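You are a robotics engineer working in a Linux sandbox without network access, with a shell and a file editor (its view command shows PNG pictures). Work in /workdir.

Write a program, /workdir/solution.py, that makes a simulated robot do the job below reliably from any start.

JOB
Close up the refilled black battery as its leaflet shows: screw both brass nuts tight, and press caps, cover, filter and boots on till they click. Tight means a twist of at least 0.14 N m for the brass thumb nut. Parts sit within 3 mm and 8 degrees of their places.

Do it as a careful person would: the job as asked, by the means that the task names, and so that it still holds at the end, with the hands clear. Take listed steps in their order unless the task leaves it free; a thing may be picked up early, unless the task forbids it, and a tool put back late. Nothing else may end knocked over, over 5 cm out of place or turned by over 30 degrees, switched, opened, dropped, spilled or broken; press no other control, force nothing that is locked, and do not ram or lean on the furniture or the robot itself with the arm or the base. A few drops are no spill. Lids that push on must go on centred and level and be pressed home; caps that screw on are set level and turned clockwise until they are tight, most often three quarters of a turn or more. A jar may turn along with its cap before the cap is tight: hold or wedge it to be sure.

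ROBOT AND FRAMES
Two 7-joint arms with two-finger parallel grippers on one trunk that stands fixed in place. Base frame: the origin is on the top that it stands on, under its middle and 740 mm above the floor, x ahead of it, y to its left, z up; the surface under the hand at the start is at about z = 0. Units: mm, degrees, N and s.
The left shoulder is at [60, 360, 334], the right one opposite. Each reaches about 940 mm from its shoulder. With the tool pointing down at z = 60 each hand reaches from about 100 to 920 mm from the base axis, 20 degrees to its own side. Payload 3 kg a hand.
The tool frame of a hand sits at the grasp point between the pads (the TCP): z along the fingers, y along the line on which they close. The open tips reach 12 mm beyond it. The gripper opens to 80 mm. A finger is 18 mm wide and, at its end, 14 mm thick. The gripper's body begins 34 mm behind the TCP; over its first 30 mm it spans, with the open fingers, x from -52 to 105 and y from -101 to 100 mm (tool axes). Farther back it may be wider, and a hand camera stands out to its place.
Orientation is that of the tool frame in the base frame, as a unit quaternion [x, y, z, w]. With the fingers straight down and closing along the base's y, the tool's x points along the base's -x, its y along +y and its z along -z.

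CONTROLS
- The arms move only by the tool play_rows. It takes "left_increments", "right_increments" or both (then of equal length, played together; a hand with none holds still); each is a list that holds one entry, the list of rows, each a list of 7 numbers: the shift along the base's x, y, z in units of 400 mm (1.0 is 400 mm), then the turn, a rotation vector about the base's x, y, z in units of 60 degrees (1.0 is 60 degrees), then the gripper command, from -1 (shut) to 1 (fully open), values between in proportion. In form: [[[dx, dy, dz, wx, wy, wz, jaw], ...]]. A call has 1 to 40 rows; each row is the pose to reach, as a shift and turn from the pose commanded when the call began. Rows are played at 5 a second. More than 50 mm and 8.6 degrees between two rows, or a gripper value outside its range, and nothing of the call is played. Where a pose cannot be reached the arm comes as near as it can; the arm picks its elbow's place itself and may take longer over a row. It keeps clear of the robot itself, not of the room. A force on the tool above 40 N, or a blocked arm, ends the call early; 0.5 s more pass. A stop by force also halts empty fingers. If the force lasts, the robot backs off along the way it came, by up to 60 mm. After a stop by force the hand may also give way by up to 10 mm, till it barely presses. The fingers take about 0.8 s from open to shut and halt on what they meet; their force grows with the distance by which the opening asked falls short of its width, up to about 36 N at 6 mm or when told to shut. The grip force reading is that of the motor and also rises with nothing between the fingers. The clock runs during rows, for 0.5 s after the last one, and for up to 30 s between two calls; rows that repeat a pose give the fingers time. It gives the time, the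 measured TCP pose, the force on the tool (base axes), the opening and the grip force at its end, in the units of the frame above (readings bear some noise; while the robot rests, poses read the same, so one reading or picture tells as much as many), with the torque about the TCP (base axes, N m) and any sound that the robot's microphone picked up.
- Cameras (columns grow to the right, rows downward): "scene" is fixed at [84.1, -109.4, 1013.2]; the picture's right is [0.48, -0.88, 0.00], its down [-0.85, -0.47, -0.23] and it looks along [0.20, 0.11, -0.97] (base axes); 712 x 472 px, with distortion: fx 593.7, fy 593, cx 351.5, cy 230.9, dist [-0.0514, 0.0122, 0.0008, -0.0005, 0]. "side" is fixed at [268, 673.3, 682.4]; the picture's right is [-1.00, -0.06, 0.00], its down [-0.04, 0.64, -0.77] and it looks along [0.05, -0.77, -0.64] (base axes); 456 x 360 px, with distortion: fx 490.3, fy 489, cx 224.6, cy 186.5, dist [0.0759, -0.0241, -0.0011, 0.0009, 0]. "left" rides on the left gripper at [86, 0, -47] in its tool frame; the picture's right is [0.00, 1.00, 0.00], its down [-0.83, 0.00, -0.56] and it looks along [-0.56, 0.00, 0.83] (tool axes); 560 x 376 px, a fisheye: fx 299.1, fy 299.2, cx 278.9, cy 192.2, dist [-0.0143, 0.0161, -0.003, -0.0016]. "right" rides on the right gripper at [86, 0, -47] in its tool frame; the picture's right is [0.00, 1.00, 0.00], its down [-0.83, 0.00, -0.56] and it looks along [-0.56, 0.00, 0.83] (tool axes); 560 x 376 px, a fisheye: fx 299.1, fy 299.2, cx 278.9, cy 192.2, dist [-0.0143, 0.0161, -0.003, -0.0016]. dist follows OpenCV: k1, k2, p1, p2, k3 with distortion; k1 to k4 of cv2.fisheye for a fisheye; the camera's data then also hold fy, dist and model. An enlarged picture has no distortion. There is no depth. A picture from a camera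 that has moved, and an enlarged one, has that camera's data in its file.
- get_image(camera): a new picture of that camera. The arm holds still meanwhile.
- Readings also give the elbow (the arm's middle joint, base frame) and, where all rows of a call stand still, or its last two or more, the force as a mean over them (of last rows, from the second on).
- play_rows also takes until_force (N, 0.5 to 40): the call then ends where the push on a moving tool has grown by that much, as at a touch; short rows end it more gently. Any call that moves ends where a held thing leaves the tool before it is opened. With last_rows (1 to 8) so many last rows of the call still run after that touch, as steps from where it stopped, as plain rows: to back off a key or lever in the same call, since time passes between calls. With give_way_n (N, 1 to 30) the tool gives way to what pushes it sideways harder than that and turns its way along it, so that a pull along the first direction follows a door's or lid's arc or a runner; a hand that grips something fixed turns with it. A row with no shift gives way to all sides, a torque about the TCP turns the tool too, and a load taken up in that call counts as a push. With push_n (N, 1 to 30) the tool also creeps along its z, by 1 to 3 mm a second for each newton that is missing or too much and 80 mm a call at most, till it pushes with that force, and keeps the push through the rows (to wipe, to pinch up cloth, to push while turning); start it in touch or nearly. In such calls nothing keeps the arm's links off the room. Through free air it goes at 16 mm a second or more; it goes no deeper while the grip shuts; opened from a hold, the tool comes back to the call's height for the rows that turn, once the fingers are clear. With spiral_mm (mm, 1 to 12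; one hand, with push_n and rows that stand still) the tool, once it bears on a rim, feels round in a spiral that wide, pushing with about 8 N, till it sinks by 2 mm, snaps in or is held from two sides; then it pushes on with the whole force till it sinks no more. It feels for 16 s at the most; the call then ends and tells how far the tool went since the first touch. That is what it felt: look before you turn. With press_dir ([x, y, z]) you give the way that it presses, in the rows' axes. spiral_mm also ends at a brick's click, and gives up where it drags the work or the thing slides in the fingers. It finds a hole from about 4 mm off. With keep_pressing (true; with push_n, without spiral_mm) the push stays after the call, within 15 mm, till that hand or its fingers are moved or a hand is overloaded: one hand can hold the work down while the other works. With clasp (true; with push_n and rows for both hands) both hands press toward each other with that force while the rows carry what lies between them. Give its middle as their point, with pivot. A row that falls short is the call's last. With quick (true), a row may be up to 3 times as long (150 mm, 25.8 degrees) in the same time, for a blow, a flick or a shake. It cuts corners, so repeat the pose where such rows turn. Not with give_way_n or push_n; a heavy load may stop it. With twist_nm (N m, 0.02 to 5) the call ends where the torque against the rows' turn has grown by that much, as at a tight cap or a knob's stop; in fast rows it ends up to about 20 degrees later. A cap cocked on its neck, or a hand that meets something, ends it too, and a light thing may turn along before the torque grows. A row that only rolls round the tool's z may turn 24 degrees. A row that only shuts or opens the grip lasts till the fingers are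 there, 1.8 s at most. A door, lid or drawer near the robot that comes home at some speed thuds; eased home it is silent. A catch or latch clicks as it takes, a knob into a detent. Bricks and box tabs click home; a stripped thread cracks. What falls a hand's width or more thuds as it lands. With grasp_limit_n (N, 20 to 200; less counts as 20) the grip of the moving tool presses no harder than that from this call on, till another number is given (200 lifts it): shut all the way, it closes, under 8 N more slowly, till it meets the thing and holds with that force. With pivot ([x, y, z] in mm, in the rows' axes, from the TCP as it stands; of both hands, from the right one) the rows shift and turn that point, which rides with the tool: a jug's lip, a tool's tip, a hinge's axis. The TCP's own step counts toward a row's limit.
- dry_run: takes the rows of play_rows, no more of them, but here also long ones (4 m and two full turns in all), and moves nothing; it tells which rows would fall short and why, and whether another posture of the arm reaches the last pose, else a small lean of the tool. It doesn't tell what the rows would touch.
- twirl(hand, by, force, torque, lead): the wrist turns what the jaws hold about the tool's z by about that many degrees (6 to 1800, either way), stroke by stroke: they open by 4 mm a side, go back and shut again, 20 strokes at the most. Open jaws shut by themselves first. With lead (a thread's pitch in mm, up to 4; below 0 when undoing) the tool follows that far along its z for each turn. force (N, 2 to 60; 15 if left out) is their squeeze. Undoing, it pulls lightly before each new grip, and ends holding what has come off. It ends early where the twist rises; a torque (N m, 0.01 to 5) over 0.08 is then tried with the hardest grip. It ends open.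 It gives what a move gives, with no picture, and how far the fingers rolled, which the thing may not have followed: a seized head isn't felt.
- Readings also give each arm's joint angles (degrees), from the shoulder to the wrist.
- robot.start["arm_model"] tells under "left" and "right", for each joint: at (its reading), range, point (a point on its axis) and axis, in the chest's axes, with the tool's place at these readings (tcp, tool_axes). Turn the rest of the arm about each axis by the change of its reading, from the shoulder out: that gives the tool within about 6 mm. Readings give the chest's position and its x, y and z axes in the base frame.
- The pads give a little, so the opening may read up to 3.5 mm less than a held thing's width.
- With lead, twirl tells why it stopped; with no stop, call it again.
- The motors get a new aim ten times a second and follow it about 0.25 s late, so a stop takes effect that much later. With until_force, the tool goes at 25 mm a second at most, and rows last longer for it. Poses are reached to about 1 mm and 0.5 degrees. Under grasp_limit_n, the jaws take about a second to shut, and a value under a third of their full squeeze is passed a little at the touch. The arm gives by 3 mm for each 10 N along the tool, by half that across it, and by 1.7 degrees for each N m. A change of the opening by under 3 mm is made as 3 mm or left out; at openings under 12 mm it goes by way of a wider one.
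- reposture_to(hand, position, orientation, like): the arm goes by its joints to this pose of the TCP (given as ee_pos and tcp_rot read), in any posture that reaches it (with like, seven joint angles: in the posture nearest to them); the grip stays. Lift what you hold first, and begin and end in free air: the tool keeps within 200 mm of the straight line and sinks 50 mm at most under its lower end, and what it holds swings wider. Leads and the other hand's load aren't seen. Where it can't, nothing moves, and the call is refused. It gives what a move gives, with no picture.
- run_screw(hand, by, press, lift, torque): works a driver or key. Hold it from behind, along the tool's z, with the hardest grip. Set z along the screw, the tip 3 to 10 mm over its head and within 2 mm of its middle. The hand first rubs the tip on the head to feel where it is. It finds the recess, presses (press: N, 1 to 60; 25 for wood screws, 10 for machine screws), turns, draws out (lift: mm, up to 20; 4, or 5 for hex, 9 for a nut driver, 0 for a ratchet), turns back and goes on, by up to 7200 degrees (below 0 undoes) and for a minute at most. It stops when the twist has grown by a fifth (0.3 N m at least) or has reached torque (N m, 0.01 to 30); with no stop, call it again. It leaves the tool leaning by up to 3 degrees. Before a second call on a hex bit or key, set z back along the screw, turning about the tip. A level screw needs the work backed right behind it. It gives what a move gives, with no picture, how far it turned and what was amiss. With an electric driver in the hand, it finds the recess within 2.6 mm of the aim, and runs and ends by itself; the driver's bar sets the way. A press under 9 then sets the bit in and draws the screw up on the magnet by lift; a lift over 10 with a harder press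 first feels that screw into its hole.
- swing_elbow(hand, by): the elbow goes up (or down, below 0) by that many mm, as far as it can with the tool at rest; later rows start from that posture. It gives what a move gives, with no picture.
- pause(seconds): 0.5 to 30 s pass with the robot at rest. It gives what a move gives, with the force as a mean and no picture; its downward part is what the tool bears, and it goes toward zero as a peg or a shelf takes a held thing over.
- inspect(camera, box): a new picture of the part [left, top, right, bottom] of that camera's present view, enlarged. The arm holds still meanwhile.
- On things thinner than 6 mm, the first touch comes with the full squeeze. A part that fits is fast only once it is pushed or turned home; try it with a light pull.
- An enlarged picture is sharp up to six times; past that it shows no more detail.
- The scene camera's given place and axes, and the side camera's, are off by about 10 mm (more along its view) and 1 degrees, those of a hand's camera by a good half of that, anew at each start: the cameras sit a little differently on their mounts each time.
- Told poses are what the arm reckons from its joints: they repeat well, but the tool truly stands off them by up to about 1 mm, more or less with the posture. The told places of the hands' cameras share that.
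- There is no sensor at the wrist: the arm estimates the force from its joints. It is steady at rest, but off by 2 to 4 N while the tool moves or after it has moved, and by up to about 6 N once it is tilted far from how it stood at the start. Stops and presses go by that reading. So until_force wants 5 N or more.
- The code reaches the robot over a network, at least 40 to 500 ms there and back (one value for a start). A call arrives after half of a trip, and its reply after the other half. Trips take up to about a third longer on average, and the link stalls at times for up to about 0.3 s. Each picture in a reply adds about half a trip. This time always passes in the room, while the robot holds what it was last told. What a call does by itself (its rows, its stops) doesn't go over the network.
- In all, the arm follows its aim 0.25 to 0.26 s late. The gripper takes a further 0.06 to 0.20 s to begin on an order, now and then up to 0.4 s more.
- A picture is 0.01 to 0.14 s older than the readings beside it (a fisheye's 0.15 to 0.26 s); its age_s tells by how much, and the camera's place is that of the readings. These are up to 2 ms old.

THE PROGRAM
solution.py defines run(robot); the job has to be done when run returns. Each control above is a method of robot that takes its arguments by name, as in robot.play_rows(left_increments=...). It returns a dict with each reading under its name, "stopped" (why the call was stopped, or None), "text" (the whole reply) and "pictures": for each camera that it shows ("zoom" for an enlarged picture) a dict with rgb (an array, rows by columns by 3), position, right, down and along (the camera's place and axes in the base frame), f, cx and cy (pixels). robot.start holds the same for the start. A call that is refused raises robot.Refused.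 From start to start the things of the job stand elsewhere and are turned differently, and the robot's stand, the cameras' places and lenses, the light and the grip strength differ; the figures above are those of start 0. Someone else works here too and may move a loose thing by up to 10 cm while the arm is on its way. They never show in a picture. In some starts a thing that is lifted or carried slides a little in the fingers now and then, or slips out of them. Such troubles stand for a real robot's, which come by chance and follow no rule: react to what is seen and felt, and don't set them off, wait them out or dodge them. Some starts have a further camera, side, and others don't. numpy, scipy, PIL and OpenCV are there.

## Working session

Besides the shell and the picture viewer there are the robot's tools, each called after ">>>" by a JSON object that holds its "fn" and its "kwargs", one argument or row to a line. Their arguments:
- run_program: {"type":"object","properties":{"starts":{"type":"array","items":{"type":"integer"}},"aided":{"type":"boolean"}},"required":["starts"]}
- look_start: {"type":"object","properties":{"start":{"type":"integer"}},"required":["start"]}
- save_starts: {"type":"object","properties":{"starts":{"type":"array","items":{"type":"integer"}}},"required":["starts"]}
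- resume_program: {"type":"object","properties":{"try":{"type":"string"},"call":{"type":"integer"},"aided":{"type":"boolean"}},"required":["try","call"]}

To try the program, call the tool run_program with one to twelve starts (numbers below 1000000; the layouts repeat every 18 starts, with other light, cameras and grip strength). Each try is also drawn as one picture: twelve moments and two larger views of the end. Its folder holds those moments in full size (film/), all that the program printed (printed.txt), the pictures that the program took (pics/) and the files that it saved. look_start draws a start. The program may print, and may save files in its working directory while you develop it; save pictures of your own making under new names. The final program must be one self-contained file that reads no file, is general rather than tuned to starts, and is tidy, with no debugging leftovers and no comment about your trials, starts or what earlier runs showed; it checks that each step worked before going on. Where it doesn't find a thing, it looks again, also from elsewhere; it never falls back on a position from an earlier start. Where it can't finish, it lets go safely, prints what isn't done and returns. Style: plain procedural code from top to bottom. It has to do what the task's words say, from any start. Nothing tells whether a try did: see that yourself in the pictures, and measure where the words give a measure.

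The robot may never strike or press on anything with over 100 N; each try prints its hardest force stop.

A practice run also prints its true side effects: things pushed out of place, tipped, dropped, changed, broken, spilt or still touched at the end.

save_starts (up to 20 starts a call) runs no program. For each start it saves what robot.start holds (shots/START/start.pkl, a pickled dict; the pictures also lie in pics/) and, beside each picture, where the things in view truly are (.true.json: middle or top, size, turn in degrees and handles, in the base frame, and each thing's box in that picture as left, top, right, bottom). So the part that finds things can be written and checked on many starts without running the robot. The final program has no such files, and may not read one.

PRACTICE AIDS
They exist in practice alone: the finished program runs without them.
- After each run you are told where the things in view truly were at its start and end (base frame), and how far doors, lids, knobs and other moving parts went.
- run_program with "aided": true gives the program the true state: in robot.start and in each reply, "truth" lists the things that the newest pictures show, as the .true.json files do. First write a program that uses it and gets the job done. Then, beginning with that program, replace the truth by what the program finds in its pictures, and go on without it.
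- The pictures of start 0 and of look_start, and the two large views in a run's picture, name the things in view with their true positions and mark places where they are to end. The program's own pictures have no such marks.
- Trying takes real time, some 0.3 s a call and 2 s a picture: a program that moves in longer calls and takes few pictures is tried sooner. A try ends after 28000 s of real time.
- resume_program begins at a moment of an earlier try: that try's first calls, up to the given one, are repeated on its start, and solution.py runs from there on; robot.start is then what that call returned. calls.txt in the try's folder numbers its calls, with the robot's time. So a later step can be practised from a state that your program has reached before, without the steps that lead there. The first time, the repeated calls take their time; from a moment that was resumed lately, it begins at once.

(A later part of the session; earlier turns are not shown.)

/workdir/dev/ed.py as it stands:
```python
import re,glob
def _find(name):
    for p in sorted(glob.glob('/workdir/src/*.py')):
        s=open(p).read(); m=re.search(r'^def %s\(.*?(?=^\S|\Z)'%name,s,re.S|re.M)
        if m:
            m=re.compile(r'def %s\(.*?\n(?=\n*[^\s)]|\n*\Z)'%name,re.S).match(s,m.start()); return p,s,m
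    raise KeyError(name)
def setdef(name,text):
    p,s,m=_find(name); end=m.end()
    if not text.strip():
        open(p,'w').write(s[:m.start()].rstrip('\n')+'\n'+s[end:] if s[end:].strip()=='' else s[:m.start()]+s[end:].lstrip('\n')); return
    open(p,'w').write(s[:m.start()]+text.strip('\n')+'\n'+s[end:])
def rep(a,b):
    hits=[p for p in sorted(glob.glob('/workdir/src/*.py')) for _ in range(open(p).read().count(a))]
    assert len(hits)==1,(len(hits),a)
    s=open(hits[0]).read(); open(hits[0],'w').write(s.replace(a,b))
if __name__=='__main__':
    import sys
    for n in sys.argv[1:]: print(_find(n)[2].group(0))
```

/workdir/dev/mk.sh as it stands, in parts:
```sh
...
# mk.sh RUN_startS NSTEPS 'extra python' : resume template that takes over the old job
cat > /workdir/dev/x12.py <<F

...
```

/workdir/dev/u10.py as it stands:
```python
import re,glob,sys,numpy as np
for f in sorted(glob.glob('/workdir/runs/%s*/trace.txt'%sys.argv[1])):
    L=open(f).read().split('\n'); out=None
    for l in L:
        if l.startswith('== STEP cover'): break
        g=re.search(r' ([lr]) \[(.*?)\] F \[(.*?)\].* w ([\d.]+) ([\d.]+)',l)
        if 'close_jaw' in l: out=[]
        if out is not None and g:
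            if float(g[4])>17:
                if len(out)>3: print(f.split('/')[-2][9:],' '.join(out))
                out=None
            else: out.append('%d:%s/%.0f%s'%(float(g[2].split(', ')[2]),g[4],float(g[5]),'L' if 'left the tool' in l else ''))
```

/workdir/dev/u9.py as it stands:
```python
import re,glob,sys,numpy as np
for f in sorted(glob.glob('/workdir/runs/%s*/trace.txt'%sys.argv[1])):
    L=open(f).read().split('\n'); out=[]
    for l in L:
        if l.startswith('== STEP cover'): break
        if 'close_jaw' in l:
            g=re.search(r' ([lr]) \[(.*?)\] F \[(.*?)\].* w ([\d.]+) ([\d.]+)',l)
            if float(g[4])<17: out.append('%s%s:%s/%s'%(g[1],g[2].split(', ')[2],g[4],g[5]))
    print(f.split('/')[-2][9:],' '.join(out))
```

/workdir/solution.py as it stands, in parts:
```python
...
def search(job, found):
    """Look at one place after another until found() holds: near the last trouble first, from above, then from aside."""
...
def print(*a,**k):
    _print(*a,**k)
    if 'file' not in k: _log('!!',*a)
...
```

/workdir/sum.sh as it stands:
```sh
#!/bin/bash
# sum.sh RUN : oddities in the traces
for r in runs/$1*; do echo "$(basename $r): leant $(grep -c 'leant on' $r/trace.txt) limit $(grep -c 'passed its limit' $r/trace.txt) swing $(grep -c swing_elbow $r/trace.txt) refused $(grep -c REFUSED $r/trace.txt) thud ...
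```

>>> {"fn": "run_program", "kwargs": {
  "starts": [139,144,151,152,153,154,155,156,157,158,159,160]
}}

```text
start 139: the program ran to its end; ended at 2395 s after 1351 calls; force stops 0; side effects: none; picture: runs/050_start139/film.png
truly, at the start (base frame, mm): refilled battery middle [301.0, -122.0, 58.0], turned 8.0 degrees; terminal spacer middle [233.0, 101.0, 5.0], turned 28.0 degrees; terminal spacer middle [193.0, -184.0, 5.0], turned -56.0 degrees; rubber valve cap middle [237.0, 141.0, 6.0], turned -43.0 degrees; rubber valve cap middle [407.0, 138.0, 6.0], turned 178.0 degrees; rubber valve cap middle [143.0, 68.0, 6.0], turned 12.0 degrees; rubber valve cap middle [397.0, 179.0, 6.0], turned 169.0 degrees; rubber valve cap middle [278.0, 236.0, 6.0], turned -15.0 degrees; rubber valve cap middle [43.0, 75.0, 6.0], turned -73.0 degrees; long valve cover middle [385.0, 37.0, 7.0], turned -94.0 degrees; white vent filter middle [374.0, -253.0, 9.0], turned -80.0 degrees; brass thumb nut middle [424.0, -231.0, 6.0], turned 165.0 degrees; brass thumb nut middle [316.0, -246.0, 6.0], turned 141.0 degrees; red terminal boot middle [282.0, 36.0, 15.0], turned 128.0 degrees; black terminal boot middle [287.0, -38.0, 15.0], turned 81.0 degrees; plate pack middle [371.0, -316.0, 60.0], turned -90.0 degrees
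truly, at the end (base frame, mm): refilled battery middle [295.0, -80.0, 58.0], turned 8.0 degrees; terminal spacer middle [352.0, -41.0, 98.0], turned -40.0 degrees; terminal spacer middle [231.0, -58.0, 98.0], turned -162.0 degrees; rubber valve cap middle [286.0, -100.0, 86.0], turned -119.0 degrees; rubber valve cap middle [240.0, -107.0, 86.0], turned -113.0 degrees; rubber valve cap middle [263.0, -103.0, 86.0], turned -38.0 degrees; rubber valve cap middle [333.0, -94.0, 86.0], turned 150.0 degrees; rubber valve cap middle [310.0, -97.0, 86.0], turned -70.0 degrees; rubber valve cap middle [356.0, -91.0, 86.0], turned 173.0 degrees; long valve cover middle [298.0, -99.0, 87.0], turned -172.0 degrees; white vent filter middle [291.0, -49.0, 95.0], turned -107.0 degrees; brass thumb nut middle [231.0, -58.0, 108.0], turned 13.0 degrees; brass thumb nut middle [352.0, -42.0, 108.0], turned 138.0 degrees; red terminal boot middle [231.0, -58.0, 105.0], turned 42.0 degrees; black terminal boot middle [352.0, -42.0, 105.0], turned -169.0 degrees
cap: the cap does not go onto its place
cap: the cap is no longer where it was seen
cap: the cap slipped out of the fingers
cap: the cap does not go onto its place
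The battery is closed up.

start 144: the program ran to its end; ended at 1744 s after 974 calls; force stops 1, the hardest at 40 N; side effects: none; picture: runs/050_start144/film.png
truly, at the start (base frame, mm): refilled battery middle [305.0, 13.0, 58.0], turned 96.0 degrees; terminal spacer middle [248.0, -257.0, 5.0], turned -154.0 degrees; terminal spacer middle [325.0, -209.0, 5.0], turned -71.0 degrees; rubber valve cap middle [385.0, 208.0, 6.0], turned 132.0 degrees; rubber valve cap middle [204.0, 106.0, 6.0], turned -94.0 degrees; rubber valve cap middle [209.0, 1.0, 6.0], turned 18.0 degrees; rubber valve cap middle [216.0, 46.0, 6.0], turned 117.0 degrees; rubber valve cap middle [171.0, 117.0, 6.0], turned -31.0 degrees; rubber valve cap middle [159.0, 184.0, 6.0], turned -177.0 degrees; long valve cover middle [413.0, 69.0, 7.0], turned -100.0 degrees; white vent filter middle [110.0, 26.0, 9.0], turned -26.0 degrees; brass thumb nut middle [284.0, 141.0, 6.0], turned 70.0 degrees; brass thumb nut middle [359.0, -166.0, 6.0], turned -42.0 degrees; red terminal boot middle [171.0, 50.0, 15.0], turned 145.0 degrees; black terminal boot middle [349.0, -257.0, 15.0], turned -1.0 degrees; leaflet middle [589.0, -37.0, 133.0], turned -87.0 degrees
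truly, at the end (base frame, mm): refilled battery middle [303.0, 14.0, 58.0], turned 96.0 degrees; terminal spacer middle [268.0, 71.0, 98.0], turned -63.0 degrees; terminal spacer middle [280.0, -51.0, 98.0], turned -81.0 degrees; rubber valve cap middle [326.0, -19.0, 86.0], turned 116.0 degrees; rubber valve cap middle [321.0, 27.0, 86.0], turned -51.0 degrees; rubber valve cap middle [319.0, 51.0, 86.0], turned 15.0 degrees; rubber valve cap middle [316.0, 74.0, 86.0], turned 78.0 degrees; rubber valve cap middle [324.0, 4.0, 86.0], turned -55.0 degrees; rubber valve cap middle [328.0, -43.0, 86.0], turned 153.0 degrees; long valve cover middle [322.0, 16.0, 87.0], turned -84.0 degrees; white vent filter middle [273.0, 10.0, 95.0], turned -64.0 degrees; brass thumb nut middle [267.0, 71.0, 108.0], turned -47.0 degrees; brass thumb nut middle [280.0, -50.0, 108.0], turned -50.0 degrees; red terminal boot middle [280.0, -50.0, 105.0], turned -150.0 degrees; black terminal boot middle [267.0, 71.0, 105.0], turned -51.0 degrees
cap: the cap slipped out of the fingers
cap: the cap slipped out of the fingers
cover: stopped in row 8 (left hand): the force on the tool passed its limit at 40 N (the readings are from after the stop); the commanded pose is now the measured one
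The battery is closed up.

start 151: the program ran to its end; ended at 1062 s after 659 calls; force stops 0; side effects: none; picture: runs/050_start151/film.png
truly, at the start (base frame, mm): refilled battery middle [170.0, 28.0, 58.0], turned -24.0 degrees; terminal spacer middle [133.0, 134.0, 5.0], turned -17.0 degrees; terminal spacer middle [265.0, -196.0, 5.0], turned -15.0 degrees; rubber valve cap middle [397.0, -68.0, 6.0], turned -90.0 degrees; rubber valve cap middle [220.0, 271.0, 6.0], turned -47.0 degrees; rubber valve cap middle [61.0, 175.0, 6.0], turned -20.0 degrees; rubber valve cap middle [304.0, 201.0, 6.0], turned 53.0 degrees; rubber valve cap middle [327.0, 28.0, 6.0], turned 138.0 degrees; rubber valve cap middle [331.0, -23.0, 6.0], turned 64.0 degrees; long valve cover middle [407.0, 229.0, 7.0], turned -110.0 degrees; white vent filter middle [186.0, -111.0, 9.0], turned -123.0 degrees; brass thumb nut middle [470.0, -202.0, 6.0], turned -23.0 degrees; brass thumb nut middle [328.0, 159.0, 6.0], turned 34.0 degrees; red terminal boot middle [343.0, -129.0, 15.0], turned -88.0 degrees; black terminal boot middle [289.0, -141.0, 15.0], turned 150.0 degrees; leaflet middle [582.0, 510.0, 133.0], turned -90.0 degrees
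truly, at the end (base frame, mm): refilled battery middle [170.0, 29.0, 58.0], turned -24.0 degrees; terminal spacer middle [237.0, 32.0, 98.0], turned -130.0 degrees; terminal spacer middle [126.0, 82.0, 98.0], turned 147.0 degrees; rubber valve cap middle [108.0, 35.0, 86.0], turned -17.0 degrees; rubber valve cap middle [216.0, -12.0, 86.0], turned -134.0 degrees; rubber valve cap middle [194.0, -3.0, 86.0], turned 47.0 degrees; rubber valve cap middle [130.0, 26.0, 86.0], turned 95.0 degrees; rubber valve cap middle [173.0, 7.0, 86.0], turned 141.0 degrees; rubber valve cap middle [151.0, 16.0, 86.0], turned 96.0 degrees; long valve cover middle [162.0, 11.0, 87.0], turned -24.0 degrees; white vent filter middle [182.0, 57.0, 95.0], turned -125.0 degrees; brass thumb nut middle [238.0, 32.0, 108.0], turned -54.0 degrees; brass thumb nut middle [126.0, 81.0, 108.0], turned 41.0 degrees; red terminal boot middle [126.0, 81.0, 105.0], turned -44.0 degrees; black terminal boot middle [238.0, 32.0, 105.0], turned 112.0 degrees
nut: the nut is no longer where it was seen
The battery is closed up.

start 152: the program ran to its end; ended at 2060 s after 1014 calls; force stops 0; side effects: none; picture: runs/050_start152/film.png
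truly, at the start (base frame, mm): refilled battery middle [56.0, 160.0, 58.0], turned -121.0 degrees; terminal spacer middle [288.0, 265.0, 5.0], turned 55.0 degrees; terminal spacer middle [342.0, 361.0, 5.0], turned -16.0 degrees; rubber valve cap middle [336.0, 104.0, 6.0], turned -174.0 degrees; rubber valve cap middle [165.0, 442.0, 6.0], turned 67.0 degrees; rubber valve cap middle [73.0, 517.0, 6.0], turned 160.0 degrees; rubber valve cap middle [284.0, 332.0, 6.0], turned -35.0 degrees; rubber valve cap middle [214.0, 104.0, 6.0], turned -48.0 degrees; rubber valve cap middle [221.0, 342.0, 6.0], turned 88.0 degrees; long valve cover middle [253.0, 472.0, 7.0], turned 90.0 degrees; white vent filter middle [224.0, 300.0, 9.0], turned 163.0 degrees; brass thumb nut middle [340.0, 402.0, 6.0], turned 33.0 degrees; brass thumb nut middle [325.0, 8.0, 6.0], turned -133.0 degrees; red terminal boot middle [382.0, 122.0, 15.0], turned 83.0 degrees; black terminal boot middle [117.0, 24.0, 15.0], turned 57.0 degrees; leaflet middle [539.0, 177.0, 133.0], turned -91.0 degrees
truly, at the end (base frame, mm): refilled battery middle [57.0, 158.0, 58.0], turned -121.0 degrees; terminal spacer middle [114.0, 196.0, 98.0], turned 22.0 degrees; terminal spacer middle [51.0, 90.0, 98.0], turned 159.0 degrees; rubber valve cap middle [59.0, 198.0, 86.0], turned -160.0 degrees; rubber valve cap middle [11.0, 118.0, 86.0], turned 94.0 degrees; rubber valve cap middle [23.0, 138.0, 86.0], turned -153.0 degrees; rubber valve cap middle [47.0, 178.0, 86.0], turned -112.0 degrees; rubber valve cap middle [71.0, 219.0, 86.0], turned -120.0 degrees; rubber valve cap middle [35.0, 158.0, 86.0], turned 25.0 degrees; long valve cover middle [41.0, 168.0, 87.0], turned 59.0 degrees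; white vent filter middle [84.0, 142.0, 95.0], turned 171.0 degrees; brass thumb nut middle [51.0, 91.0, 108.0], turned -160.0 degrees; brass thumb nut middle [114.0, 195.0, 108.0], turned -151.0 degrees; red terminal boot middle [114.0, 195.0, 105.0], turned 155.0 degrees; black terminal boot middle [51.0, 91.0, 105.0], turned 140.0 degrees
nut: the nut is not tight
The battery is closed up.

start 153: the program ran to its end; ended at 1109 s after 627 calls; force stops 3, the hardest at 69 N; side effects: none; picture: runs/050_start153/film.png
truly, at the start (base frame, mm): refilled battery middle [269.0, -34.0, 58.0], turned 5.0 degrees; terminal spacer middle [204.0, 49.0, 5.0], turned -171.0 degrees; terminal spacer middle [132.0, -101.0, 5.0], turned 10.0 degrees; rubber valve cap middle [203.0, 264.0, 6.0], turned 127.0 degrees; rubber valve cap middle [264.0, 326.0, 6.0], turned 94.0 degrees; rubber valve cap middle [261.0, 208.0, 6.0], turned 41.0 degrees; rubber valve cap middle [385.0, 139.0, 6.0], turned -31.0 degrees; rubber valve cap middle [72.0, 130.0, 6.0], turned -116.0 degrees; rubber valve cap middle [393.0, 69.0, 6.0], turned 40.0 degrees; long valve cover middle [421.0, 251.0, 7.0], turned -77.0 degrees; white vent filter middle [439.0, -20.0, 9.0], turned -23.0 degrees; brass thumb nut middle [268.0, 77.0, 6.0], turned -2.0 degrees; brass thumb nut middle [181.0, 206.0, 6.0], turned 0.0 degrees; red terminal boot middle [309.0, 186.0, 15.0], turned 67.0 degrees; black terminal boot middle [128.0, 4.0, 15.0], turned 85.0 degrees; leaflet middle [601.0, 17.0, 133.0], turned -86.0 degrees
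truly, at the end (base frame, mm): refilled battery middle [268.0, -32.0, 58.0], turned 6.0 degrees; terminal spacer middle [327.0, 3.0, 98.0], turned 50.0 degrees; terminal spacer middle [205.0, -8.0, 98.0], turned -163.0 degrees; rubber valve cap middle [305.0, -48.0, 86.0], turned 13.0 degrees; rubber valve cap middle [329.0, -45.0, 86.0], turned -20.0 degrees; rubber valve cap middle [259.0, -52.0, 86.0], turned 107.0 degrees; rubber valve cap middle [212.0, -57.0, 86.0], turned 53.0 degrees; rubber valve cap middle [282.0, -50.0, 86.0], turned 133.0 degrees; rubber valve cap middle [235.0, -55.0, 86.0], turned 133.0 degrees; long valve cover middle [270.0, -51.0, 87.0], turned 6.0 degrees; white vent filter middle [265.0, -1.0, 95.0], turned 33.0 degrees; brass thumb nut middle [326.0, 4.0, 108.0], turned 141.0 degrees; brass thumb nut middle [205.0, -8.0, 108.0], turned 16.0 degrees; red terminal boot middle [205.0, -8.0, 105.0], turned 103.0 degrees; black terminal boot middle [326.0, 4.0, 105.0], turned -74.0 degrees
The battery is closed up.

start 154: the program ran to its end; ended at 1430 s after 858 calls; force stops 0; side effects: none; picture: runs/050_start154/film.png
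truly, at the start (base frame, mm): refilled battery middle [271.0, -16.0, 58.0], turned -93.0 degrees; terminal spacer middle [362.0, -16.0, 5.0], turned -106.0 degrees; terminal spacer middle [389.0, -154.0, 5.0], turned 120.0 degrees; rubber valve cap middle [283.0, -156.0, 6.0], turned -17.0 degrees; rubber valve cap middle [451.0, -34.0, 6.0], turned -140.0 degrees; rubber valve cap middle [313.0, 228.0, 6.0], turned 4.0 degrees; rubber valve cap middle [166.0, 78.0, 6.0], turned -13.0 degrees; rubber valve cap middle [177.0, -6.0, 6.0], turned -89.0 degrees; rubber valve cap middle [49.0, 149.0, 6.0], turned -163.0 degrees; long valve cover middle [429.0, 80.0, 7.0], turned 107.0 degrees; white vent filter middle [228.0, -161.0, 9.0], turned -29.0 degrees; brass thumb nut middle [88.0, -108.0, 6.0], turned 137.0 degrees; brass thumb nut middle [376.0, -56.0, 6.0], turned -180.0 degrees; red terminal boot middle [253.0, -251.0, 15.0], turned 173.0 degrees; black terminal boot middle [451.0, -142.0, 15.0], turned -139.0 degrees; leaflet middle [591.0, 0.0, 133.0], turned -88.0 degrees
truly, at the end (base frame, mm): refilled battery middle [271.0, -16.0, 58.0], turned -94.0 degrees; terminal spacer middle [296.0, -79.0, 98.0], turned -89.0 degrees; terminal spacer middle [305.0, 43.0, 98.0], turned 119.0 degrees; rubber valve cap middle [251.0, -27.0, 86.0], turned -19.0 degrees; rubber valve cap middle [247.0, -74.0, 86.0], turned 129.0 degrees; rubber valve cap middle [256.0, 44.0, 86.0], turned -23.0 degrees; rubber valve cap middle [253.0, -3.0, 86.0], turned -118.0 degrees; rubber valve cap middle [249.0, -50.0, 86.0], turned -119.0 degrees; rubber valve cap middle [254.0, 20.0, 86.0], turned 152.0 degrees; long valve cover middle [252.0, -15.0, 87.0], turned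 86.0 degrees; white vent filter middle [302.0, -19.0, 95.0], turned 120.0 degrees; brass thumb nut middle [305.0, 42.0, 108.0], turned 118.0 degrees; brass thumb nut middle [296.0, -79.0, 108.0], turned -106.0 degrees; red terminal boot middle [305.0, 42.0, 105.0], turned -160.0 degrees; black terminal boot middle [296.0, -79.0, 105.0], turned 168.0 degrees
cap: the cap slipped out of the fingers
cap: the cap slipped out of the fingers
red boot: stopped in row 8 (left hand): the arm was blocked (arm near the other arm); the commanded pose is now the measured one
The battery is closed up.

start 155: the program ran to its end; ended at 1404 s after 712 calls; force stops 0; side effects: none; picture: runs/050_start155/film.png
truly, at the start (base frame, mm): refilled battery middle [332.0, -65.0, 58.0], turned 178.0 degrees; terminal spacer middle [202.0, -110.0, 5.0], turned 178.0 degrees; terminal spacer middle [510.0, -245.0, 5.0], turned -74.0 degrees; rubber valve cap middle [261.0, -155.0, 6.0], turned 108.0 degrees; rubber valve cap middle [196.0, 9.0, 6.0], turned -175.0 degrees; rubber valve cap middle [119.0, -97.0, 6.0], turned -86.0 degrees; rubber valve cap middle [146.0, 253.0, 6.0], turned 98.0 degrees; rubber valve cap middle [220.0, 192.0, 6.0], turned 63.0 degrees; rubber valve cap middle [180.0, 145.0, 6.0], turned 6.0 degrees; long valve cover middle [394.0, 73.0, 7.0], turned -180.0 degrees; white vent filter middle [252.0, 145.0, 9.0], turned -164.0 degrees; brass thumb nut middle [265.0, 63.0, 6.0], turned -118.0 degrees; brass thumb nut middle [88.0, -45.0, 6.0], turned 69.0 degrees; red terminal boot middle [436.0, 137.0, 15.0], turned 43.0 degrees; black terminal boot middle [208.0, -155.0, 15.0], turned -147.0 degrees; leaflet middle [587.0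, 15.0, 133.0], turned -91.0 degrees
truly, at the end (base frame, mm): refilled battery middle [332.0, -66.0, 58.0], turned 178.0 degrees; terminal spacer middle [393.0, -98.0, 98.0], turned 96.0 degrees; terminal spacer middle [271.0, -94.0, 98.0], turned 106.0 degrees; rubber valve cap middle [298.0, -46.0, 86.0], turned -115.0 degrees; rubber valve cap middle [345.0, -47.0, 86.0], turned 164.0 degrees; rubber valve cap middle [321.0, -47.0, 86.0], turned -171.0 degrees; rubber valve cap middle [274.0, -45.0, 86.0], turned -161.0 degrees; rubber valve cap middle [392.0, -49.0, 86.0], turned -54.0 degrees; rubber valve cap middle [368.0, -48.0, 86.0], turned -116.0 degrees; long valve cover middle [333.0, -47.0, 87.0], turned 179.0 degrees; white vent filter middle [331.0, -97.0, 95.0], turned -169.0 degrees; brass thumb nut middle [392.0, -98.0, 108.0], turned -102.0 degrees; brass thumb nut middle [270.0, -94.0, 108.0], turned 54.0 degrees; red terminal boot middle [392.0, -98.0, 105.0], turned 29.0 degrees; black terminal boot middle [270.0, -94.0, 105.0], turned 164.0 degrees
cap: the cap slipped out of the fingers
The battery is closed up.

start 156: the program ran to its end; ended at 1594 s after 946 calls; force stops 1, the hardest at 40 N; side effects: none; picture: runs/050_start156/film.png
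truly, at the start (base frame, mm): refilled battery middle [296.0, -20.0, 58.0], turned -92.0 degrees; terminal spacer middle [218.0, 36.0, 5.0], turned -63.0 degrees; terminal spacer middle [244.0, -139.0, 5.0], turned -81.0 degrees; rubber valve cap middle [371.0, 47.0, 6.0], turned 111.0 degrees; rubber valve cap middle [464.0, -15.0, 6.0], turned 165.0 degrees; rubber valve cap middle [214.0, -55.0, 6.0], turned -36.0 degrees; rubber valve cap middle [445.0, 79.0, 6.0], turned -21.0 degrees; rubber valve cap middle [311.0, 268.0, 6.0], turned -144.0 degrees; rubber valve cap middle [213.0, 261.0, 6.0], turned -29.0 degrees; long valve cover middle [294.0, 168.0, 7.0], turned -135.0 degrees; white vent filter middle [446.0, -203.0, 9.0], turned 153.0 degrees; brass thumb nut middle [372.0, -10.0, 6.0], turned -65.0 degrees; brass thumb nut middle [426.0, -22.0, 6.0], turned 35.0 degrees; red terminal boot middle [412.0, 162.0, 15.0], turned 41.0 degrees; black terminal boot middle [182.0, 139.0, 15.0], turned 38.0 degrees; leaflet middle [600.0, -103.0, 133.0], turned -94.0 degrees
truly, at the end (base frame, mm): refilled battery middle [297.0, -20.0, 58.0], turned -91.0 degrees; terminal spacer middle [325.0, -82.0, 98.0], turned -123.0 degrees; terminal spacer middle [328.0, 40.0, 98.0], turned -31.0 degrees; rubber valve cap middle [279.0, 15.0, 86.0], turned 92.0 degrees; rubber valve cap middle [277.0, -79.0, 86.0], turned -104.0 degrees; rubber valve cap middle [279.0, 39.0, 86.0], turned -63.0 degrees; rubber valve cap middle [278.0, -8.0, 86.0], turned -139.0 degrees; rubber valve cap middle [278.0, -32.0, 86.0], turned -103.0 degrees; long valve cover middle [278.0, -20.0, 87.0], turned 89.0 degrees; white vent filter middle [328.0, -21.0, 95.0], turned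 130.0 degrees; brass thumb nut middle [326.0, -82.0, 108.0], turned -114.0 degrees; brass thumb nut middle [328.0, 40.0, 108.0], turned -51.0 degrees; red terminal boot middle [328.0, 40.0, 105.0], turned 17.0 degrees; black terminal boot middle [326.0, -82.0, 105.0], turned 18.0 degrees
cap: the cap slipped out of the fingers
cap: the cap slipped out of the fingers
cap: the cap does not go onto its place
cap: the cap is no longer where it was seen
cover: the fingers did not close on the cover
The battery is closed up.

start 157: the program ran to its end; ended at 1518 s after 807 calls; force stops 0; side effects: none; picture: runs/050_start157/film.png
truly, at the start (base frame, mm): refilled battery middle [301.0, -123.0, 58.0], turned 8.0 degrees; terminal spacer middle [233.0, 101.0, 5.0], turned 28.0 degrees; terminal spacer middle [193.0, -184.0, 5.0], turned -56.0 degrees; rubber valve cap middle [237.0, 141.0, 6.0], turned -43.0 degrees; rubber valve cap middle [407.0, 138.0, 6.0], turned 178.0 degrees; rubber valve cap middle [143.0, 68.0, 6.0], turned 12.0 degrees; rubber valve cap middle [397.0, 179.0, 6.0], turned 169.0 degrees; rubber valve cap middle [278.0, 236.0, 6.0], turned -15.0 degrees; rubber valve cap middle [43.0, 75.0, 6.0], turned -73.0 degrees; long valve cover middle [385.0, 36.0, 7.0], turned -94.0 degrees; white vent filter middle [374.0, -254.0, 9.0], turned -80.0 degrees; brass thumb nut middle [424.0, -231.0, 6.0], turned 165.0 degrees; brass thumb nut middle [316.0, -246.0, 6.0], turned 141.0 degrees; red terminal boot middle [282.0, 36.0, 15.0], turned 128.0 degrees; black terminal boot middle [287.0, -39.0, 15.0], turned 81.0 degrees; plate pack middle [371.0, -316.0, 60.0], turned -90.0 degrees
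truly, at the end (base frame, mm): refilled battery middle [295.0, -82.0, 58.0], turned 8.0 degrees; terminal spacer middle [352.0, -44.0, 98.0], turned -40.0 degrees; terminal spacer middle [232.0, -61.0, 98.0], turned -162.0 degrees; rubber valve cap middle [310.0, -99.0, 86.0], turned -118.0 degrees; rubber valve cap middle [263.0, -106.0, 86.0], turned 65.0 degrees; rubber valve cap middle [286.0, -102.0, 86.0], turned -40.0 degrees; rubber valve cap middle [240.0, -109.0, 86.0], turned 71.0 degrees; rubber valve cap middle [333.0, -96.0, 86.0], turned -119.0 degrees; rubber valve cap middle [356.0, -93.0, 86.0], turned 166.0 degrees; long valve cover middle [298.0, -101.0, 87.0], turned -172.0 degrees; white vent filter middle [291.0, -51.0, 95.0], turned -121.0 degrees; brass thumb nut middle [231.0, -61.0, 108.0], turned -46.0 degrees; brass thumb nut middle [352.0, -44.0, 108.0], turned 124.0 degrees; red terminal boot middle [231.0, -61.0, 105.0], turned 42.0 degrees; black terminal boot middle [352.0, -44.0, 105.0], turned -174.0 degrees
The battery is closed up.

start 158: the program ran to its end; ended at 1464 s after 811 calls; force stops 2, the hardest at 44 N; side effects: none; picture: runs/050_start158/film.png
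truly, at the start (base frame, mm): refilled battery middle [298.0, -20.0, 58.0], turned -90.0 degrees; terminal spacer middle [219.0, 86.0, 5.0], turned 131.0 degrees; terminal spacer middle [399.0, -193.0, 5.0], turned -58.0 degrees; rubber valve cap middle [269.0, 165.0, 6.0], turned 148.0 degrees; rubber valve cap middle [235.0, 239.0, 6.0], turned -2.0 degrees; rubber valve cap middle [408.0, 26.0, 6.0], turned 53.0 degrees; rubber valve cap middle [218.0, 131.0, 6.0], turned -122.0 degrees; rubber valve cap middle [249.0, -143.0, 6.0], turned -48.0 degrees; rubber valve cap middle [435.0, 171.0, 6.0], turned 19.0 degrees; long valve cover middle [365.0, 206.0, 7.0], turned 77.0 degrees; white vent filter middle [168.0, -90.0, 9.0], turned 133.0 degrees; brass thumb nut middle [385.0, 99.0, 6.0], turned -145.0 degrees; brass thumb nut middle [189.0, -175.0, 6.0], turned 137.0 degrees; red terminal boot middle [295.0, -180.0, 15.0], turned 78.0 degrees; black terminal boot middle [418.0, -137.0, 15.0], turned -4.0 degrees; leaflet middle [582.0, 510.0, 133.0], turned -90.0 degrees
truly, at the end (base frame, mm): refilled battery middle [299.0, -18.0, 58.0], turned -89.0 degrees; terminal spacer middle [330.0, -78.0, 98.0], turned 133.0 degrees; terminal spacer middle [328.0, 45.0, 98.0], turned -57.0 degrees; rubber valve cap middle [279.0, 17.0, 86.0], turned 102.0 degrees; rubber valve cap middle [279.0, 41.0, 86.0], turned -25.0 degrees; rubber valve cap middle [281.0, -77.0, 86.0], turned -124.0 degrees; rubber valve cap middle [279.0, -6.0, 86.0], turned -168.0 degrees; rubber valve cap middle [280.0, -53.0, 86.0], turned 12.0 degrees; rubber valve cap middle [280.0, -30.0, 86.0], turned 85.0 degrees; long valve cover middle [280.0, -18.0, 87.0], turned 91.0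 degrees; white vent filter middle [330.0, -17.0, 96.0], turned 127.0 degrees; brass thumb nut middle [328.0, 44.0, 108.0], turned -65.0 degrees; brass thumb nut middle [330.0, -78.0, 108.0], turned 148.0 degrees; red terminal boot middle [328.0, 44.0, 105.0], turned 158.0 degrees; black terminal boot middle [330.0, -78.0, 105.0], turned -73.0 degrees
cap: the cap is no longer where it was seen
cap: the cap slipped out of the fingers
black boot: the black boot slipped out of the fingers
black boot: the black boot slipped out of the fingers
The battery is closed up.

start 159: the program ran to its end; ended at 1620 s after 862 calls; force stops 0; side effects: none; picture: runs/050_start159/film.png
truly, at the start (base frame, mm): refilled battery middle [136.0, 115.0, 58.0], turned 16.0 degrees; terminal spacer middle [421.0, -192.0, 5.0], turned -91.0 degrees; terminal spacer middle [238.0, -321.0, 5.0], turned -45.0 degrees; rubber valve cap middle [474.0, -46.0, 6.0], turned 66.0 degrees; rubber valve cap middle [245.0, -265.0, 6.0], turned -5.0 degrees; rubber valve cap middle [465.0, -162.0, 6.0], turned -15.0 degrees; rubber valve cap middle [379.0, -232.0, 6.0], turned -168.0 degrees; rubber valve cap middle [273.0, 85.0, 6.0], turned 23.0 degrees; rubber valve cap middle [180.0, 6.0, 6.0], turned -149.0 degrees; long valve cover middle [374.0, 131.0, 7.0], turned -64.0 degrees; white vent filter middle [255.0, -127.0, 9.0], turned 49.0 degrees; brass thumb nut middle [88.0, -97.0, 6.0], turned -127.0 degrees; brass thumb nut middle [310.0, -332.0, 6.0], turned 37.0 degrees; red terminal boot middle [355.0, -53.0, 15.0], turned 12.0 degrees; black terminal boot middle [425.0, -233.0, 15.0], turned -139.0 degrees; leaflet middle [623.0, -54.0, 133.0],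 turned -87.0 degrees
truly, at the end (base frame, mm): refilled battery middle [136.0, 114.0, 58.0], turned 16.0 degrees; terminal spacer middle [69.0, 127.0, 98.0], turned -26.0 degrees; terminal spacer middle [187.0, 160.0, 98.0], turned -75.0 degrees; rubber valve cap middle [108.0, 86.0, 86.0], turned -158.0 degrees; rubber valve cap middle [198.0, 112.0, 86.0], turned -72.0 degrees; rubber valve cap middle [85.0, 80.0, 86.0], turned 156.0 degrees; rubber valve cap middle [175.0, 106.0, 86.0], turned -164.0 degrees; rubber valve cap middle [130.0, 93.0, 86.0], turned 92.0 degrees; rubber valve cap middle [153.0, 99.0, 86.0], turned -62.0 degrees; long valve cover middle [142.0, 96.0, 87.0], turned 16.0 degrees; white vent filter middle [128.0, 144.0, 95.0], turned 69.0 degrees; brass thumb nut middle [69.0, 126.0, 108.0], turned 26.0 degrees; brass thumb nut middle [187.0, 160.0, 108.0], turned 83.0 degrees; red terminal boot middle [69.0, 126.0, 105.0], turned 77.0 degrees; black terminal boot middle [187.0, 160.0, 105.0], turned -149.0 degrees
cap: the cap slipped out of the fingers
nut: the nut slipped out of the fingers
The battery is closed up.

start 160: the program ran to its end; ended at 1649 s after 903 calls; force stops 1, the hardest at 40 N; side effects: none; picture: runs/050_start160/film.png
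truly, at the start (base frame, mm): refilled battery middle [292.0, -64.0, 58.0], turned 90.0 degrees; terminal spacer middle [431.0, -211.0, 5.0], turned -168.0 degrees; terminal spacer middle [201.0, -139.0, 5.0], turned -178.0 degrees; rubber valve cap middle [91.0, 160.0, 6.0], turned -95.0 degrees; rubber valve cap middle [237.0, 158.0, 6.0], turned 160.0 degrees; rubber valve cap middle [178.0, 141.0, 6.0], turned 96.0 degrees; rubber valve cap middle [135.0, -107.0, 6.0], turned -125.0 degrees; rubber valve cap middle [179.0, -98.0, 6.0], turned -140.0 degrees; rubber valve cap middle [386.0, 85.0, 6.0], turned 159.0 degrees; long valve cover middle [441.0, 39.0, 7.0], turned 85.0 degrees; white vent filter middle [281.0, -276.0, 9.0], turned 63.0 degrees; brass thumb nut middle [80.0, -242.0, 6.0], turned -173.0 degrees; brass thumb nut middle [309.0, 42.0, 6.0], turned -103.0 degrees; red terminal boot middle [367.0, -183.0, 15.0], turned 121.0 degrees; black terminal boot middle [207.0, -200.0, 15.0], turned -41.0 degrees; leaflet middle [582.0, 460.0, 133.0], turned -90.0 degrees
truly, at the end (base frame, mm): refilled battery middle [290.0, -64.0, 58.0], turned 90.0 degrees; terminal spacer middle [261.0, -125.0, 98.0], turned 92.0 degrees; terminal spacer middle [260.0, -4.0, 98.0], turned -176.0 degrees; long valve cover middle [309.0, -64.0, 87.0], turned 90.0 degrees; white vent filter middle [259.0, -64.0, 95.0], turned -18.0 degrees; brass thumb nut middle [260.0, -3.0, 108.0], turned -157.0 degrees; brass thumb nut middle [261.0, -125.0, 108.0], turned -144.0 degrees; red terminal boot middle [261.0, -125.0, 105.0], turned 18.0 degrees; black terminal boot middle [260.0, -3.0, 105.0], turned -65.0 degrees
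cap: the cap slipped out of the fingers
cover: stopped in row 14 (left hand): the force on the tool passed its limit at 40 N (the readings are from after the stop); the commanded pose is now the measured one
nut: the nut slipped out of the fingers
red boot: the red boot slipped out of the fingers
The battery is closed up.
```

```bash
cd /workdir && cp -r src dev/src_bak10; ./sum.sh 050 | cut -c1-100; for s in 139 144 154 155 156 158 159 160; do python3 dev/u10.py 050_start$s | grep -E "/0( |L |$).*/0( |$)" | cut -c1-170; done; python3 dev/u9.py 050
```

```text
050_start139: leant 0 limit 0 swing 5 refused 0 thud 0 cpu 217.
050_start144: leant 0 limit 2 swing 20 refused 0 thud 0 cpu 99.4
050_start151: leant 0 limit 0 swing 17 refused 0 thud 0 cpu 32.8
050_start152: leant 0 limit 0 swing 5 refused 0 thud 0 cpu 77.1
050_start153: leant 0 limit 3 swing 2 refused 0 thud 0 cpu 32.3
050_start154: leant 0 limit 0 swing 0 refused 0 thud 0 cpu 84.8
050_start155: leant 0 limit 0 swing 1 refused 0 thud 0 cpu 47.1
050_start156: leant 0 limit 1 swing 0 refused 0 thud 0 cpu 72.7
050_start157: leant 0 limit 0 swing 5 refused 0 thud 0 cpu 120.
050_start158: leant 0 limit 2 swing 11 refused 0 thud 1 cpu 83.7
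050_start159: leant 0 limit 0 swing 1 refused 0 thud 1 cpu 65.7
050_start160: leant 0 limit 2 swing 1 refused 0 thud 0 cpu 68.4
139 14:11.3/0L 14:11.0/0 54:11.9/4 139:11.9/4 155:11.9/4 155:11.9/4 155:11.9/4 118:11.9/4 104:13.9/13 97:13.9/14 97:13.9/14
139 15:9.0/3L 54:11.9/0 54:11.9/0 170:11.9/0 400:11.9/0 706:11.9/0
144 14:10.4/2L 54:11.2/0 54:11.2/0 170:11.2/0 285:11.2/0 333:11.2/0
144 15:11.2/6L 55:11.2/0 55:11.2/0 169:11.2/0 332:11.2/0
154 15:14.4/0L 15:8.4/24 55:11.8/0 55:11.8/0 170:11.8/0 332:11.8/0
154 15:11.4/6L 55:11.4/0 55:11.4/0 169:11.4/0 332:11.4/0
155 17:10.9/7L 56:11.7/0 56:11.7/0 169:11.7/0 238:11.7/0 326:11.7/0 333:11.7/0
156 15:10.9/8L 54:11.9/0 54:11.9/0 170:11.9/0 333:11.9/0
156 14:10.2/10 54:13.3/0 54:13.3/0 170:13.3/0 399:13.3/0 705:13.3/0
158 15:13.0/2 54:13.0/3 138:12.1/0L 138:12.1/0 170:12.1/0 271:12.1/0 325:12.1/0 333:12.1/0
159 14:14.7/0L 14:8.6/20L 54:11.3/0 54:11.3/0 169:11.3/0 333:11.3/0
160 14:10.0/10L 54:13.2/0 54:13.2/0 169:13.2/0 285:13.2/0 332:13.2/0
139 l15.1:11.9/4.9 l14.6:11.9/3.3 l15.1:12.8/2.9 l14.3:12.8/2.1 l14.5:11.3/0.2 r15.0:12.5/1.8 r15.0:9.0/3.2 l16.4:11.9/3.6 r15.8:12.5/2.4 l15.9:12.8/2.5 l16.4:12.8/2.6 l16.2:11.9/4.0 l15.0:11.6/4.3 l15.0:12.5/2.4 l17.1:12.8/2.4 l14.7:11.9/4.1 r16.4:11.9/4.2 r14.9:12.8/2.1 r14.9:11.6/4.4
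144 r14.5:12.8/2.3 r15.0:12.8/2.4 r14.5:12.8/2.5 r14.5:12.8/1.8 r14.4:10.4/1.6 r16.4:12.8/2.1 r16.3:14.0/0.0 l16.4:11.6/4.6 r14.7:12.8/2.6 r15.3:12.8/1.7 r15.2:11.2/5.7 r15.9:12.0/4.6 r14.7:11.6/4.7 r16.2:12.8/2.0 r16.3:12.0/4.1 r15.0:12.8/2.2 r15.1:12.0/0.0
151 r14.7:12.8/3.3 r14.6:12.8/3.1 r14.5:12.8/3.6 r14.6:12.8/3.3 r14.8:12.8/2.9 r14.4:12.8/3.1
152 r16.6:13.2/2.1 r16.6:12.3/4.8 r14.4:12.9/2.6 r14.6:12.9/3.2 r17.1:12.9/3.1 r14.4:13.2/2.3 l18.8:12.9/3.2 r16.7:12.9/3.1 l17.0:7.8/38.1 r16.6:12.9/3.1
153 r14.4:13.0/2.5 r14.7:12.8/2.8 r14.4:12.8/2.8 r14.2:12.8/2.6 r14.7:12.8/3.2 r14.6:13.0/2.6
154 r14.8:11.8/3.9 r14.1:12.5/3.0 r15.0:12.5/2.1 r15.0:14.4/0.1 r14.9:11.8/4.4 r15.0:12.5/2.7 r15.8:12.5/2.1 r15.7:11.4/5.6 r17.3:11.8/4.9 r15.1:12.2/3.9 l17.0:12.2/3.9 l16.2:11.8/4.5 r14.9:12.5/3.0
155 r14.2:11.7/4.9 r14.6:12.5/2.9 r14.1:12.5/2.7 l15.1:11.3/5.4 l17.2:12.5/2.2 l17.1:10.9/7.3 l15.1:12.9/2.5 r17.8:12.5/2.8 r15.3:12.5/3.5
156 r15.0:12.9/2.1 r15.0:10.9/7.9 r14.7:10.2/9.8 l14.6:11.2/5.9 l15.0:11.9/5.0 l14.5:12.6/2.4 r14.9:12.9/2.5 r14.4:11.6/4.3 r16.5:12.6/2.7 r14.0:11.9/4.7 l16.6:11.9/4.4 l14.5:11.6/5.0
157 l15.0:9.2/21.7 l15.2:13.0/2.9 l14.4:12.8/2.8 l14.7:12.8/2.7 r15.0:12.1/4.9 r17.0:12.8/2.7 r14.7:11.2/1.5 r14.7:11.7/6.8
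158 r14.5:12.2/5.8 r14.5:12.8/2.9 r14.4:13.0/2.6 r15.1:13.0/3.0 r15.1:13.0/2.5 r14.3:12.1/5.5 r17.4:12.8/3.1 r14.6:12.8/2.9
159 r14.7:12.2/3.4 r14.2:12.8/2.7 r14.5:12.8/1.5 r14.5:14.7/0.1 r15.0:12.8/2.0 r15.0:12.0/3.7 r14.9:12.8/2.6 r14.3:12.8/1.9 r14.2:12.0/4.1 l14.7:12.8/1.9 l14.6:12.2/4.0 r14.5:12.8/1.7 r14.5:11.8/4.1
160 l14.4:10.0/10.2 l14.8:12.8/2.9 l14.7:12.4/2.7 l14.5:12.4/2.3 r15.1:11.2/5.6 r14.6:12.4/2.6 r14.9:12.4/2.6
```

```bash
cd /workdir && cat > dev/u11.py <<'E'
import re,glob,sys,numpy as np,collections
G=collections.defaultdict(list)
for f in sorted(sum([glob.glob('/workdir/runs/%s*/trace.txt'%a) for a in sys.argv[1:]],[])):
    L=open(f).read().split('\n'); cur=None; first=set(); pw=None
    def fin(res):
        global cur
        if cur:
            c=[x for x in cur['c'] if x[0]<17]
            key=('second' if len(c)>1 else 'single', 'L' if c[-1][2] else '-', 'w<11.5' if c[-1][0]<11.5 else 'w<12.4' if c[-1][0]<12.4 else 'w<13.5' if c[-1][0]<13.5 else 'wide')
            G[key].append(res); G['prevw',round(cur['pw']/5)*5,cur['first']].append(cur['c'][0][0])
        cur=None
    for l in L:
        if l.startswith('== STEP cover') or 'sight cover' in l: break
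        g=re.search(r' ([lr]) \[(.*?)\] F \[(.*?)\].* w ([\d.]+) ([\d.]+)',l)
        if 'close_jaw' in l:
            if cur is None:
                if not(9<float(g[4])<15) or float(g[5])>30: continue
                cur={'c':[],'pw':pw,'first':g[1] not in first,'n':0}; first.add(g[1])
            cur['c'].append((float(g[4]),float(g[5]),'left the tool' in l))
        elif cur:
            if 'travel' in l: cur['n']+=1
            if 'slipped' in l: fin('carry' if cur['n'] else 'lift')
            elif 'does not go' in l: fin('nogo')
            elif l.startswith('!!'): fin('other')
            elif 'let_go' in l: fin('ok')
        if g: pw=float(g[4])
for k in sorted(G,key=str):
    print(k, dict(collections.Counter(G[k])) if k[0]!='prevw' else (len(G[k]),np.percentile(G[k],[0,10,50,90]).round(1)))
E
python3 dev/u11.py 035 037 042 049 050; python3 dev/ed.py close_jaw; grep -n "def close_jaw" -A8 dev/src_bak7/60_pick.py; grep -l "close_jaw" runs/*/solution.py | head -1; grep -h "^SOFT_GRIP" runs/0*_start*/solution.py | uniq -c
```

```text
('prevw', 20, False) (11, array([10.2, 11.5, 11.8, 13.2]))
('prevw', 20, True) (10, array([10. , 11.1, 11.9, 13. ]))
('prevw', 25, False) (290, array([11.2, 12.1, 12.8, 13. ]))
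('prevw', 25, True) (68, array([ 9.1, 11.8, 12.6, 13. ]))
('prevw', 50, False) (1, array([11.9, 11.9, 11.9, 11.9]))
('second', '-', 'w<11.5') {'ok': 1, 'other': 1}
('second', '-', 'w<12.4') {'ok': 21, 'carry': 2, 'nogo': 2}
('second', '-', 'w<13.5') {'ok': 3}
('second', 'L', 'w<11.5') {'nogo': 1, 'ok': 9, 'lift': 10}
('second', 'L', 'w<12.4') {'ok': 4}
('second', 'L', 'wide') {'ok': 5, 'other': 1, 'lift': 3}
('single', '-', 'w<11.5') {'ok': 2, 'lift': 1, 'nogo': 1}
('single', '-', 'w<12.4') {'ok': 59, 'nogo': 2}
('single', '-', 'w<13.5') {'ok': 234, 'carry': 7, 'other': 2}
('single', 'L', 'w<11.5') {'ok': 2, 'lift': 1}
('single', 'L', 'w<12.4') {'ok': 6}
def close_jaw(job, hand, opening):
    """Grip a thing, and once more a little tighter if it is soft and the grip is weak. Gives the width."""
    width = set_jaw(job, hand, opening)
    if opening and job["now"][hand + "_grip_force"] < 2.3:
        set_jaw(job, hand, opening + 6)
        width = set_jaw(job, hand, opening - 0.9)
    return width

133:def close_jaw(job, hand, opening):
134-    """Grip a thing, and once more a little tighter if it is soft and the grip is weak. Gives the width."""
135-    width = set_jaw(job, hand, opening)
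136-    if opening and job["now"][hand + "_grip_force"] < 2.3:
137-        set_jaw(job, hand, opening + 6)
138-        width = set_jaw(job, hand, opening - 0.9)
139-    return width
140-
141-
runs/037_start102/solution.py
     48 SOFT_GRIP = {"cap": 12.3, "black boot": 23.0, "red boot": 23.0}  # openings that leave rubber parts round
    131 SOFT_GRIP = {"cap": 12.3, "black boot": 22.0, "red boot": 22.0}  # openings that leave rubber parts round
```

```bash
cd /workdir && sed -e "s/key=(.*/key=('second' if len(c)>1 else 'single', 'F',min(5,round(c[-1][1]*2)\/2) if c[-1][0]>11.4 else -1)/" dev/u11.py > dev/u12.py && sed -i "s/if 'close_jaw' in l:/if 'close_jaw' in l or (g and 'pick_up' in l and pw and pw>19 and float(g[4])<15 and cur is None):/" dev/u12.py && python3 dev/u12.py 02 030 031 032 033 034 035 036 | grep -v prevw; cat > dev/u13.py <<'E'
import re,glob,sys
for f in sorted(sum([glob.glob('/workdir/runs/%s*/trace.txt'%a) for a in sys.argv[1:]],[])):
    L=open(f).read().split('\n'); out=[]
    for i,l in enumerate(L):
        g=re.search(r' ([lr]) \[(.*?)\] F \[(.*?)\].* w ([\d.]+) ([\d.]+)',l)
        if 'close_jaw' in l and 19.5<float(g[4])<27 and not (float(g[4])<20.5 and float(g[5])<0.3):
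            out.append('%s/%s%s%s'%(g[4],g[5],'L'*('left the' in l),'!'*any('slipped' in x for x in L[i+1:i+4])))
    print(f.split('/')[-2][9:],' '.join(out),end=' | ')
E
python3 dev/u13.py 042 049 050
```

```text
('single', 'F', -1) {'other': 1, 'ok': 2}
('single', 'F', 0.0) {'other': 3, 'lift': 2}
('single', 'F', 0.5) {'ok': 1}
('single', 'F', 1.0) {'lift': 1}
('single', 'F', 1.5) {'ok': 10, 'other': 1, 'lift': 2, 'carry': 1}
('single', 'F', 2.0) {'lift': 4, 'ok': 66, 'other': 4, 'carry': 1}
('single', 'F', 2.5) {'ok': 196, 'other': 4, 'lift': 2, 'nogo': 3}
('single', 'F', 3.0) {'ok': 157, 'lift': 6, 'nogo': 3, 'carry': 1}
('single', 'F', 3.5) {'ok': 36, 'other': 1, 'lift': 1, 'nogo': 1}
('single', 'F', 4.0) {'ok': 12, 'nogo': 1}
('single', 'F', 4.5) {'ok': 37, 'other': 1, 'nogo': 2}
('single', 'F', 5) {'ok': 60, 'other': 1, 'nogo': 5}
127  | 128 22.3/3.2 22.3/3.0 | 129 22.8/2.2 21.7/3.7 22.4/3.1 22.4/2.1 21.7/3.1L | 130 22.6/2.4 22.4/3.1 | 131 22.7/1.9 21.9/2.9 22.6/2.0 21.8/3.4 | 132 21.6/4.9L 22.6/3.3 | 133 22.5/2.5 22.8/3.7 | 134 22.7/2.7 22.4/3.1 | 135 22.8/2.5 | 136 22.8/4.1 22.4/4.2 22.8/3.5 | 137 22.7/3.1 | 138 22.4/2.9 22.4/2.9 | 139 20.0/2.6L | 140 22.6/3.3 22.3/3.4 | 141 22.4/3.3 22.3/2.7 | 142 22.8/3.1 22.4/3.6 | 143 22.1/0.1L 22.3/3.6 22.9/3.2 | 144  | 145 22.6/2.1 21.6/3.3L 22.4/2.7 22.4/2.0 21.6/2.7L | 146 22.9/2.3 22.7/2.6 | 147 22.8/3.4 22.5/3.5 22.8/3.0 | 148 21.6/4.4L 20.9/2.6L | 149 22.4/2.6 21.6/3.7L | 150 22.4/2.7 22.4/3.1 | 139 22.0/0.1L 20.6/5.6L 22.6/2.3 22.3/3.0 | 144 22.4/2.5 22.0/0.8L 22.0/3.5 | 151 22.5/3.5 22.5/4.0 | 152 22.8/3.0 22.5/3.6 | 153 22.9/3.6 22.6/3.2 | 154 22.4/2.9 21.3/3.9L | 155 22.2/3.0 22.2/3.4 | 156 22.4/3.1 22.4/5.2 | 157 21.2/5.9L 21.8/4.8L 21.2/5.5L | 158 19.8/35.8 21.4/2.4L! 22.3/3.1 22.3/3.3 21.8/4.4L 22.7/3.7 | 159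 22.9/2.3 23.1/2.8 | 160 22.4/2.4 22.4/2.9 | 
```

```bash
cd /workdir && python3 - <<'E'
import sys; sys.path.insert(0,'/workdir/dev')
from ed import *
rep('"_grip_force"] < 2.3:','"_grip_force"] < 2.0:')
rep('opening - 0.9)','opening - 0.4)')
E
for s in 139 156; do python3 dev/u10.py 050_start$s | awk 'length>250' | sed -E 's/ 1[1-9][0-9]:[0-9.]+\/[0-9]+//g' | cut -c1-420; done; for s in 139 156; do n=$(grep -n -m1 "does not go" runs/050_start$s/trace.txt | cut -d: -f1); sed -n "$((n-110)),$((n))p" runs/050_start$s/trace.txt | grep "measure_hold" | awk 'NR%3==0' | cut -c25- | tr '\n' ' '; echo; done
```

```text
139 15:11.9/5 55:11.9/4 104:11.9/5 97:11.9/4 97:11.9/5 101:11.9/4 97:11.9/5 100:11.9/5 97:11.9/4 100:11.9/4 97:11.9/4 100:11.9/5 98:11.9/5 100:11.9/5 97:11.9/5 99:11.9/4 97:11.9/4 99:11.9/5 97:11.9/4 48:11.9/5 21:11.9/4 12:11.9/4
139 15:11.6/4 54:11.6/5 104:11.6/4 98:11.9/5 97:11.9/5 100:11.6/4 97:11.9/4 100:11.6/4 98:11.6/4 100:11.6/5 97:11.6/5 100:11.6/5 98:11.6/4 101:11.6/4 98:11.9/5 101:11.9/5 98:11.9/5 100:11.6/5 98:11.9/4 56:11.6/4 48:11.6/5 21:11.6/5 13:11.6/5
156 14:11.2/6 54:11.2/6 103:11.2/6 98:11.2/6 97:13.3/6 101:13.9/8 97:13.9/7 100:13.9/7 98:13.9/8 100:13.9/8 97:13.9/8 101:13.9/8 97:13.9/8 101:13.9/7 96:13.9/7 101:13.9/8 98:13.9/8 99:13.9/8 98:13.9/8 48:13.9/7 21:13.9/8 13:13.9/8
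 [-0.  -0.  -0.3] 0.86  [-0.   0.1 -3.6] 0.89  [-0. -0. -0.] 0.93  [-0.   0.  -0.1] 0.59  [-0.   0.  -0.6] 0.95  [0.  0.1 0. ] 0.91  [-0.   0.1 -0. ] 0.93  [-0.   0.1 -0.2] 0.95 
 [-0.  -0.  -0.2] 0.8  [-0.  -0.  -3.2] 0.7  [-0.  0. -0.] 0.68  [-0.  0. -0.] 0.64  [-0.  0. -0.] 0.73  [-0. -0. -0.] 0.66  [0. 0. 0.] 0.66  [0. 0. 0.] 0.68 
```

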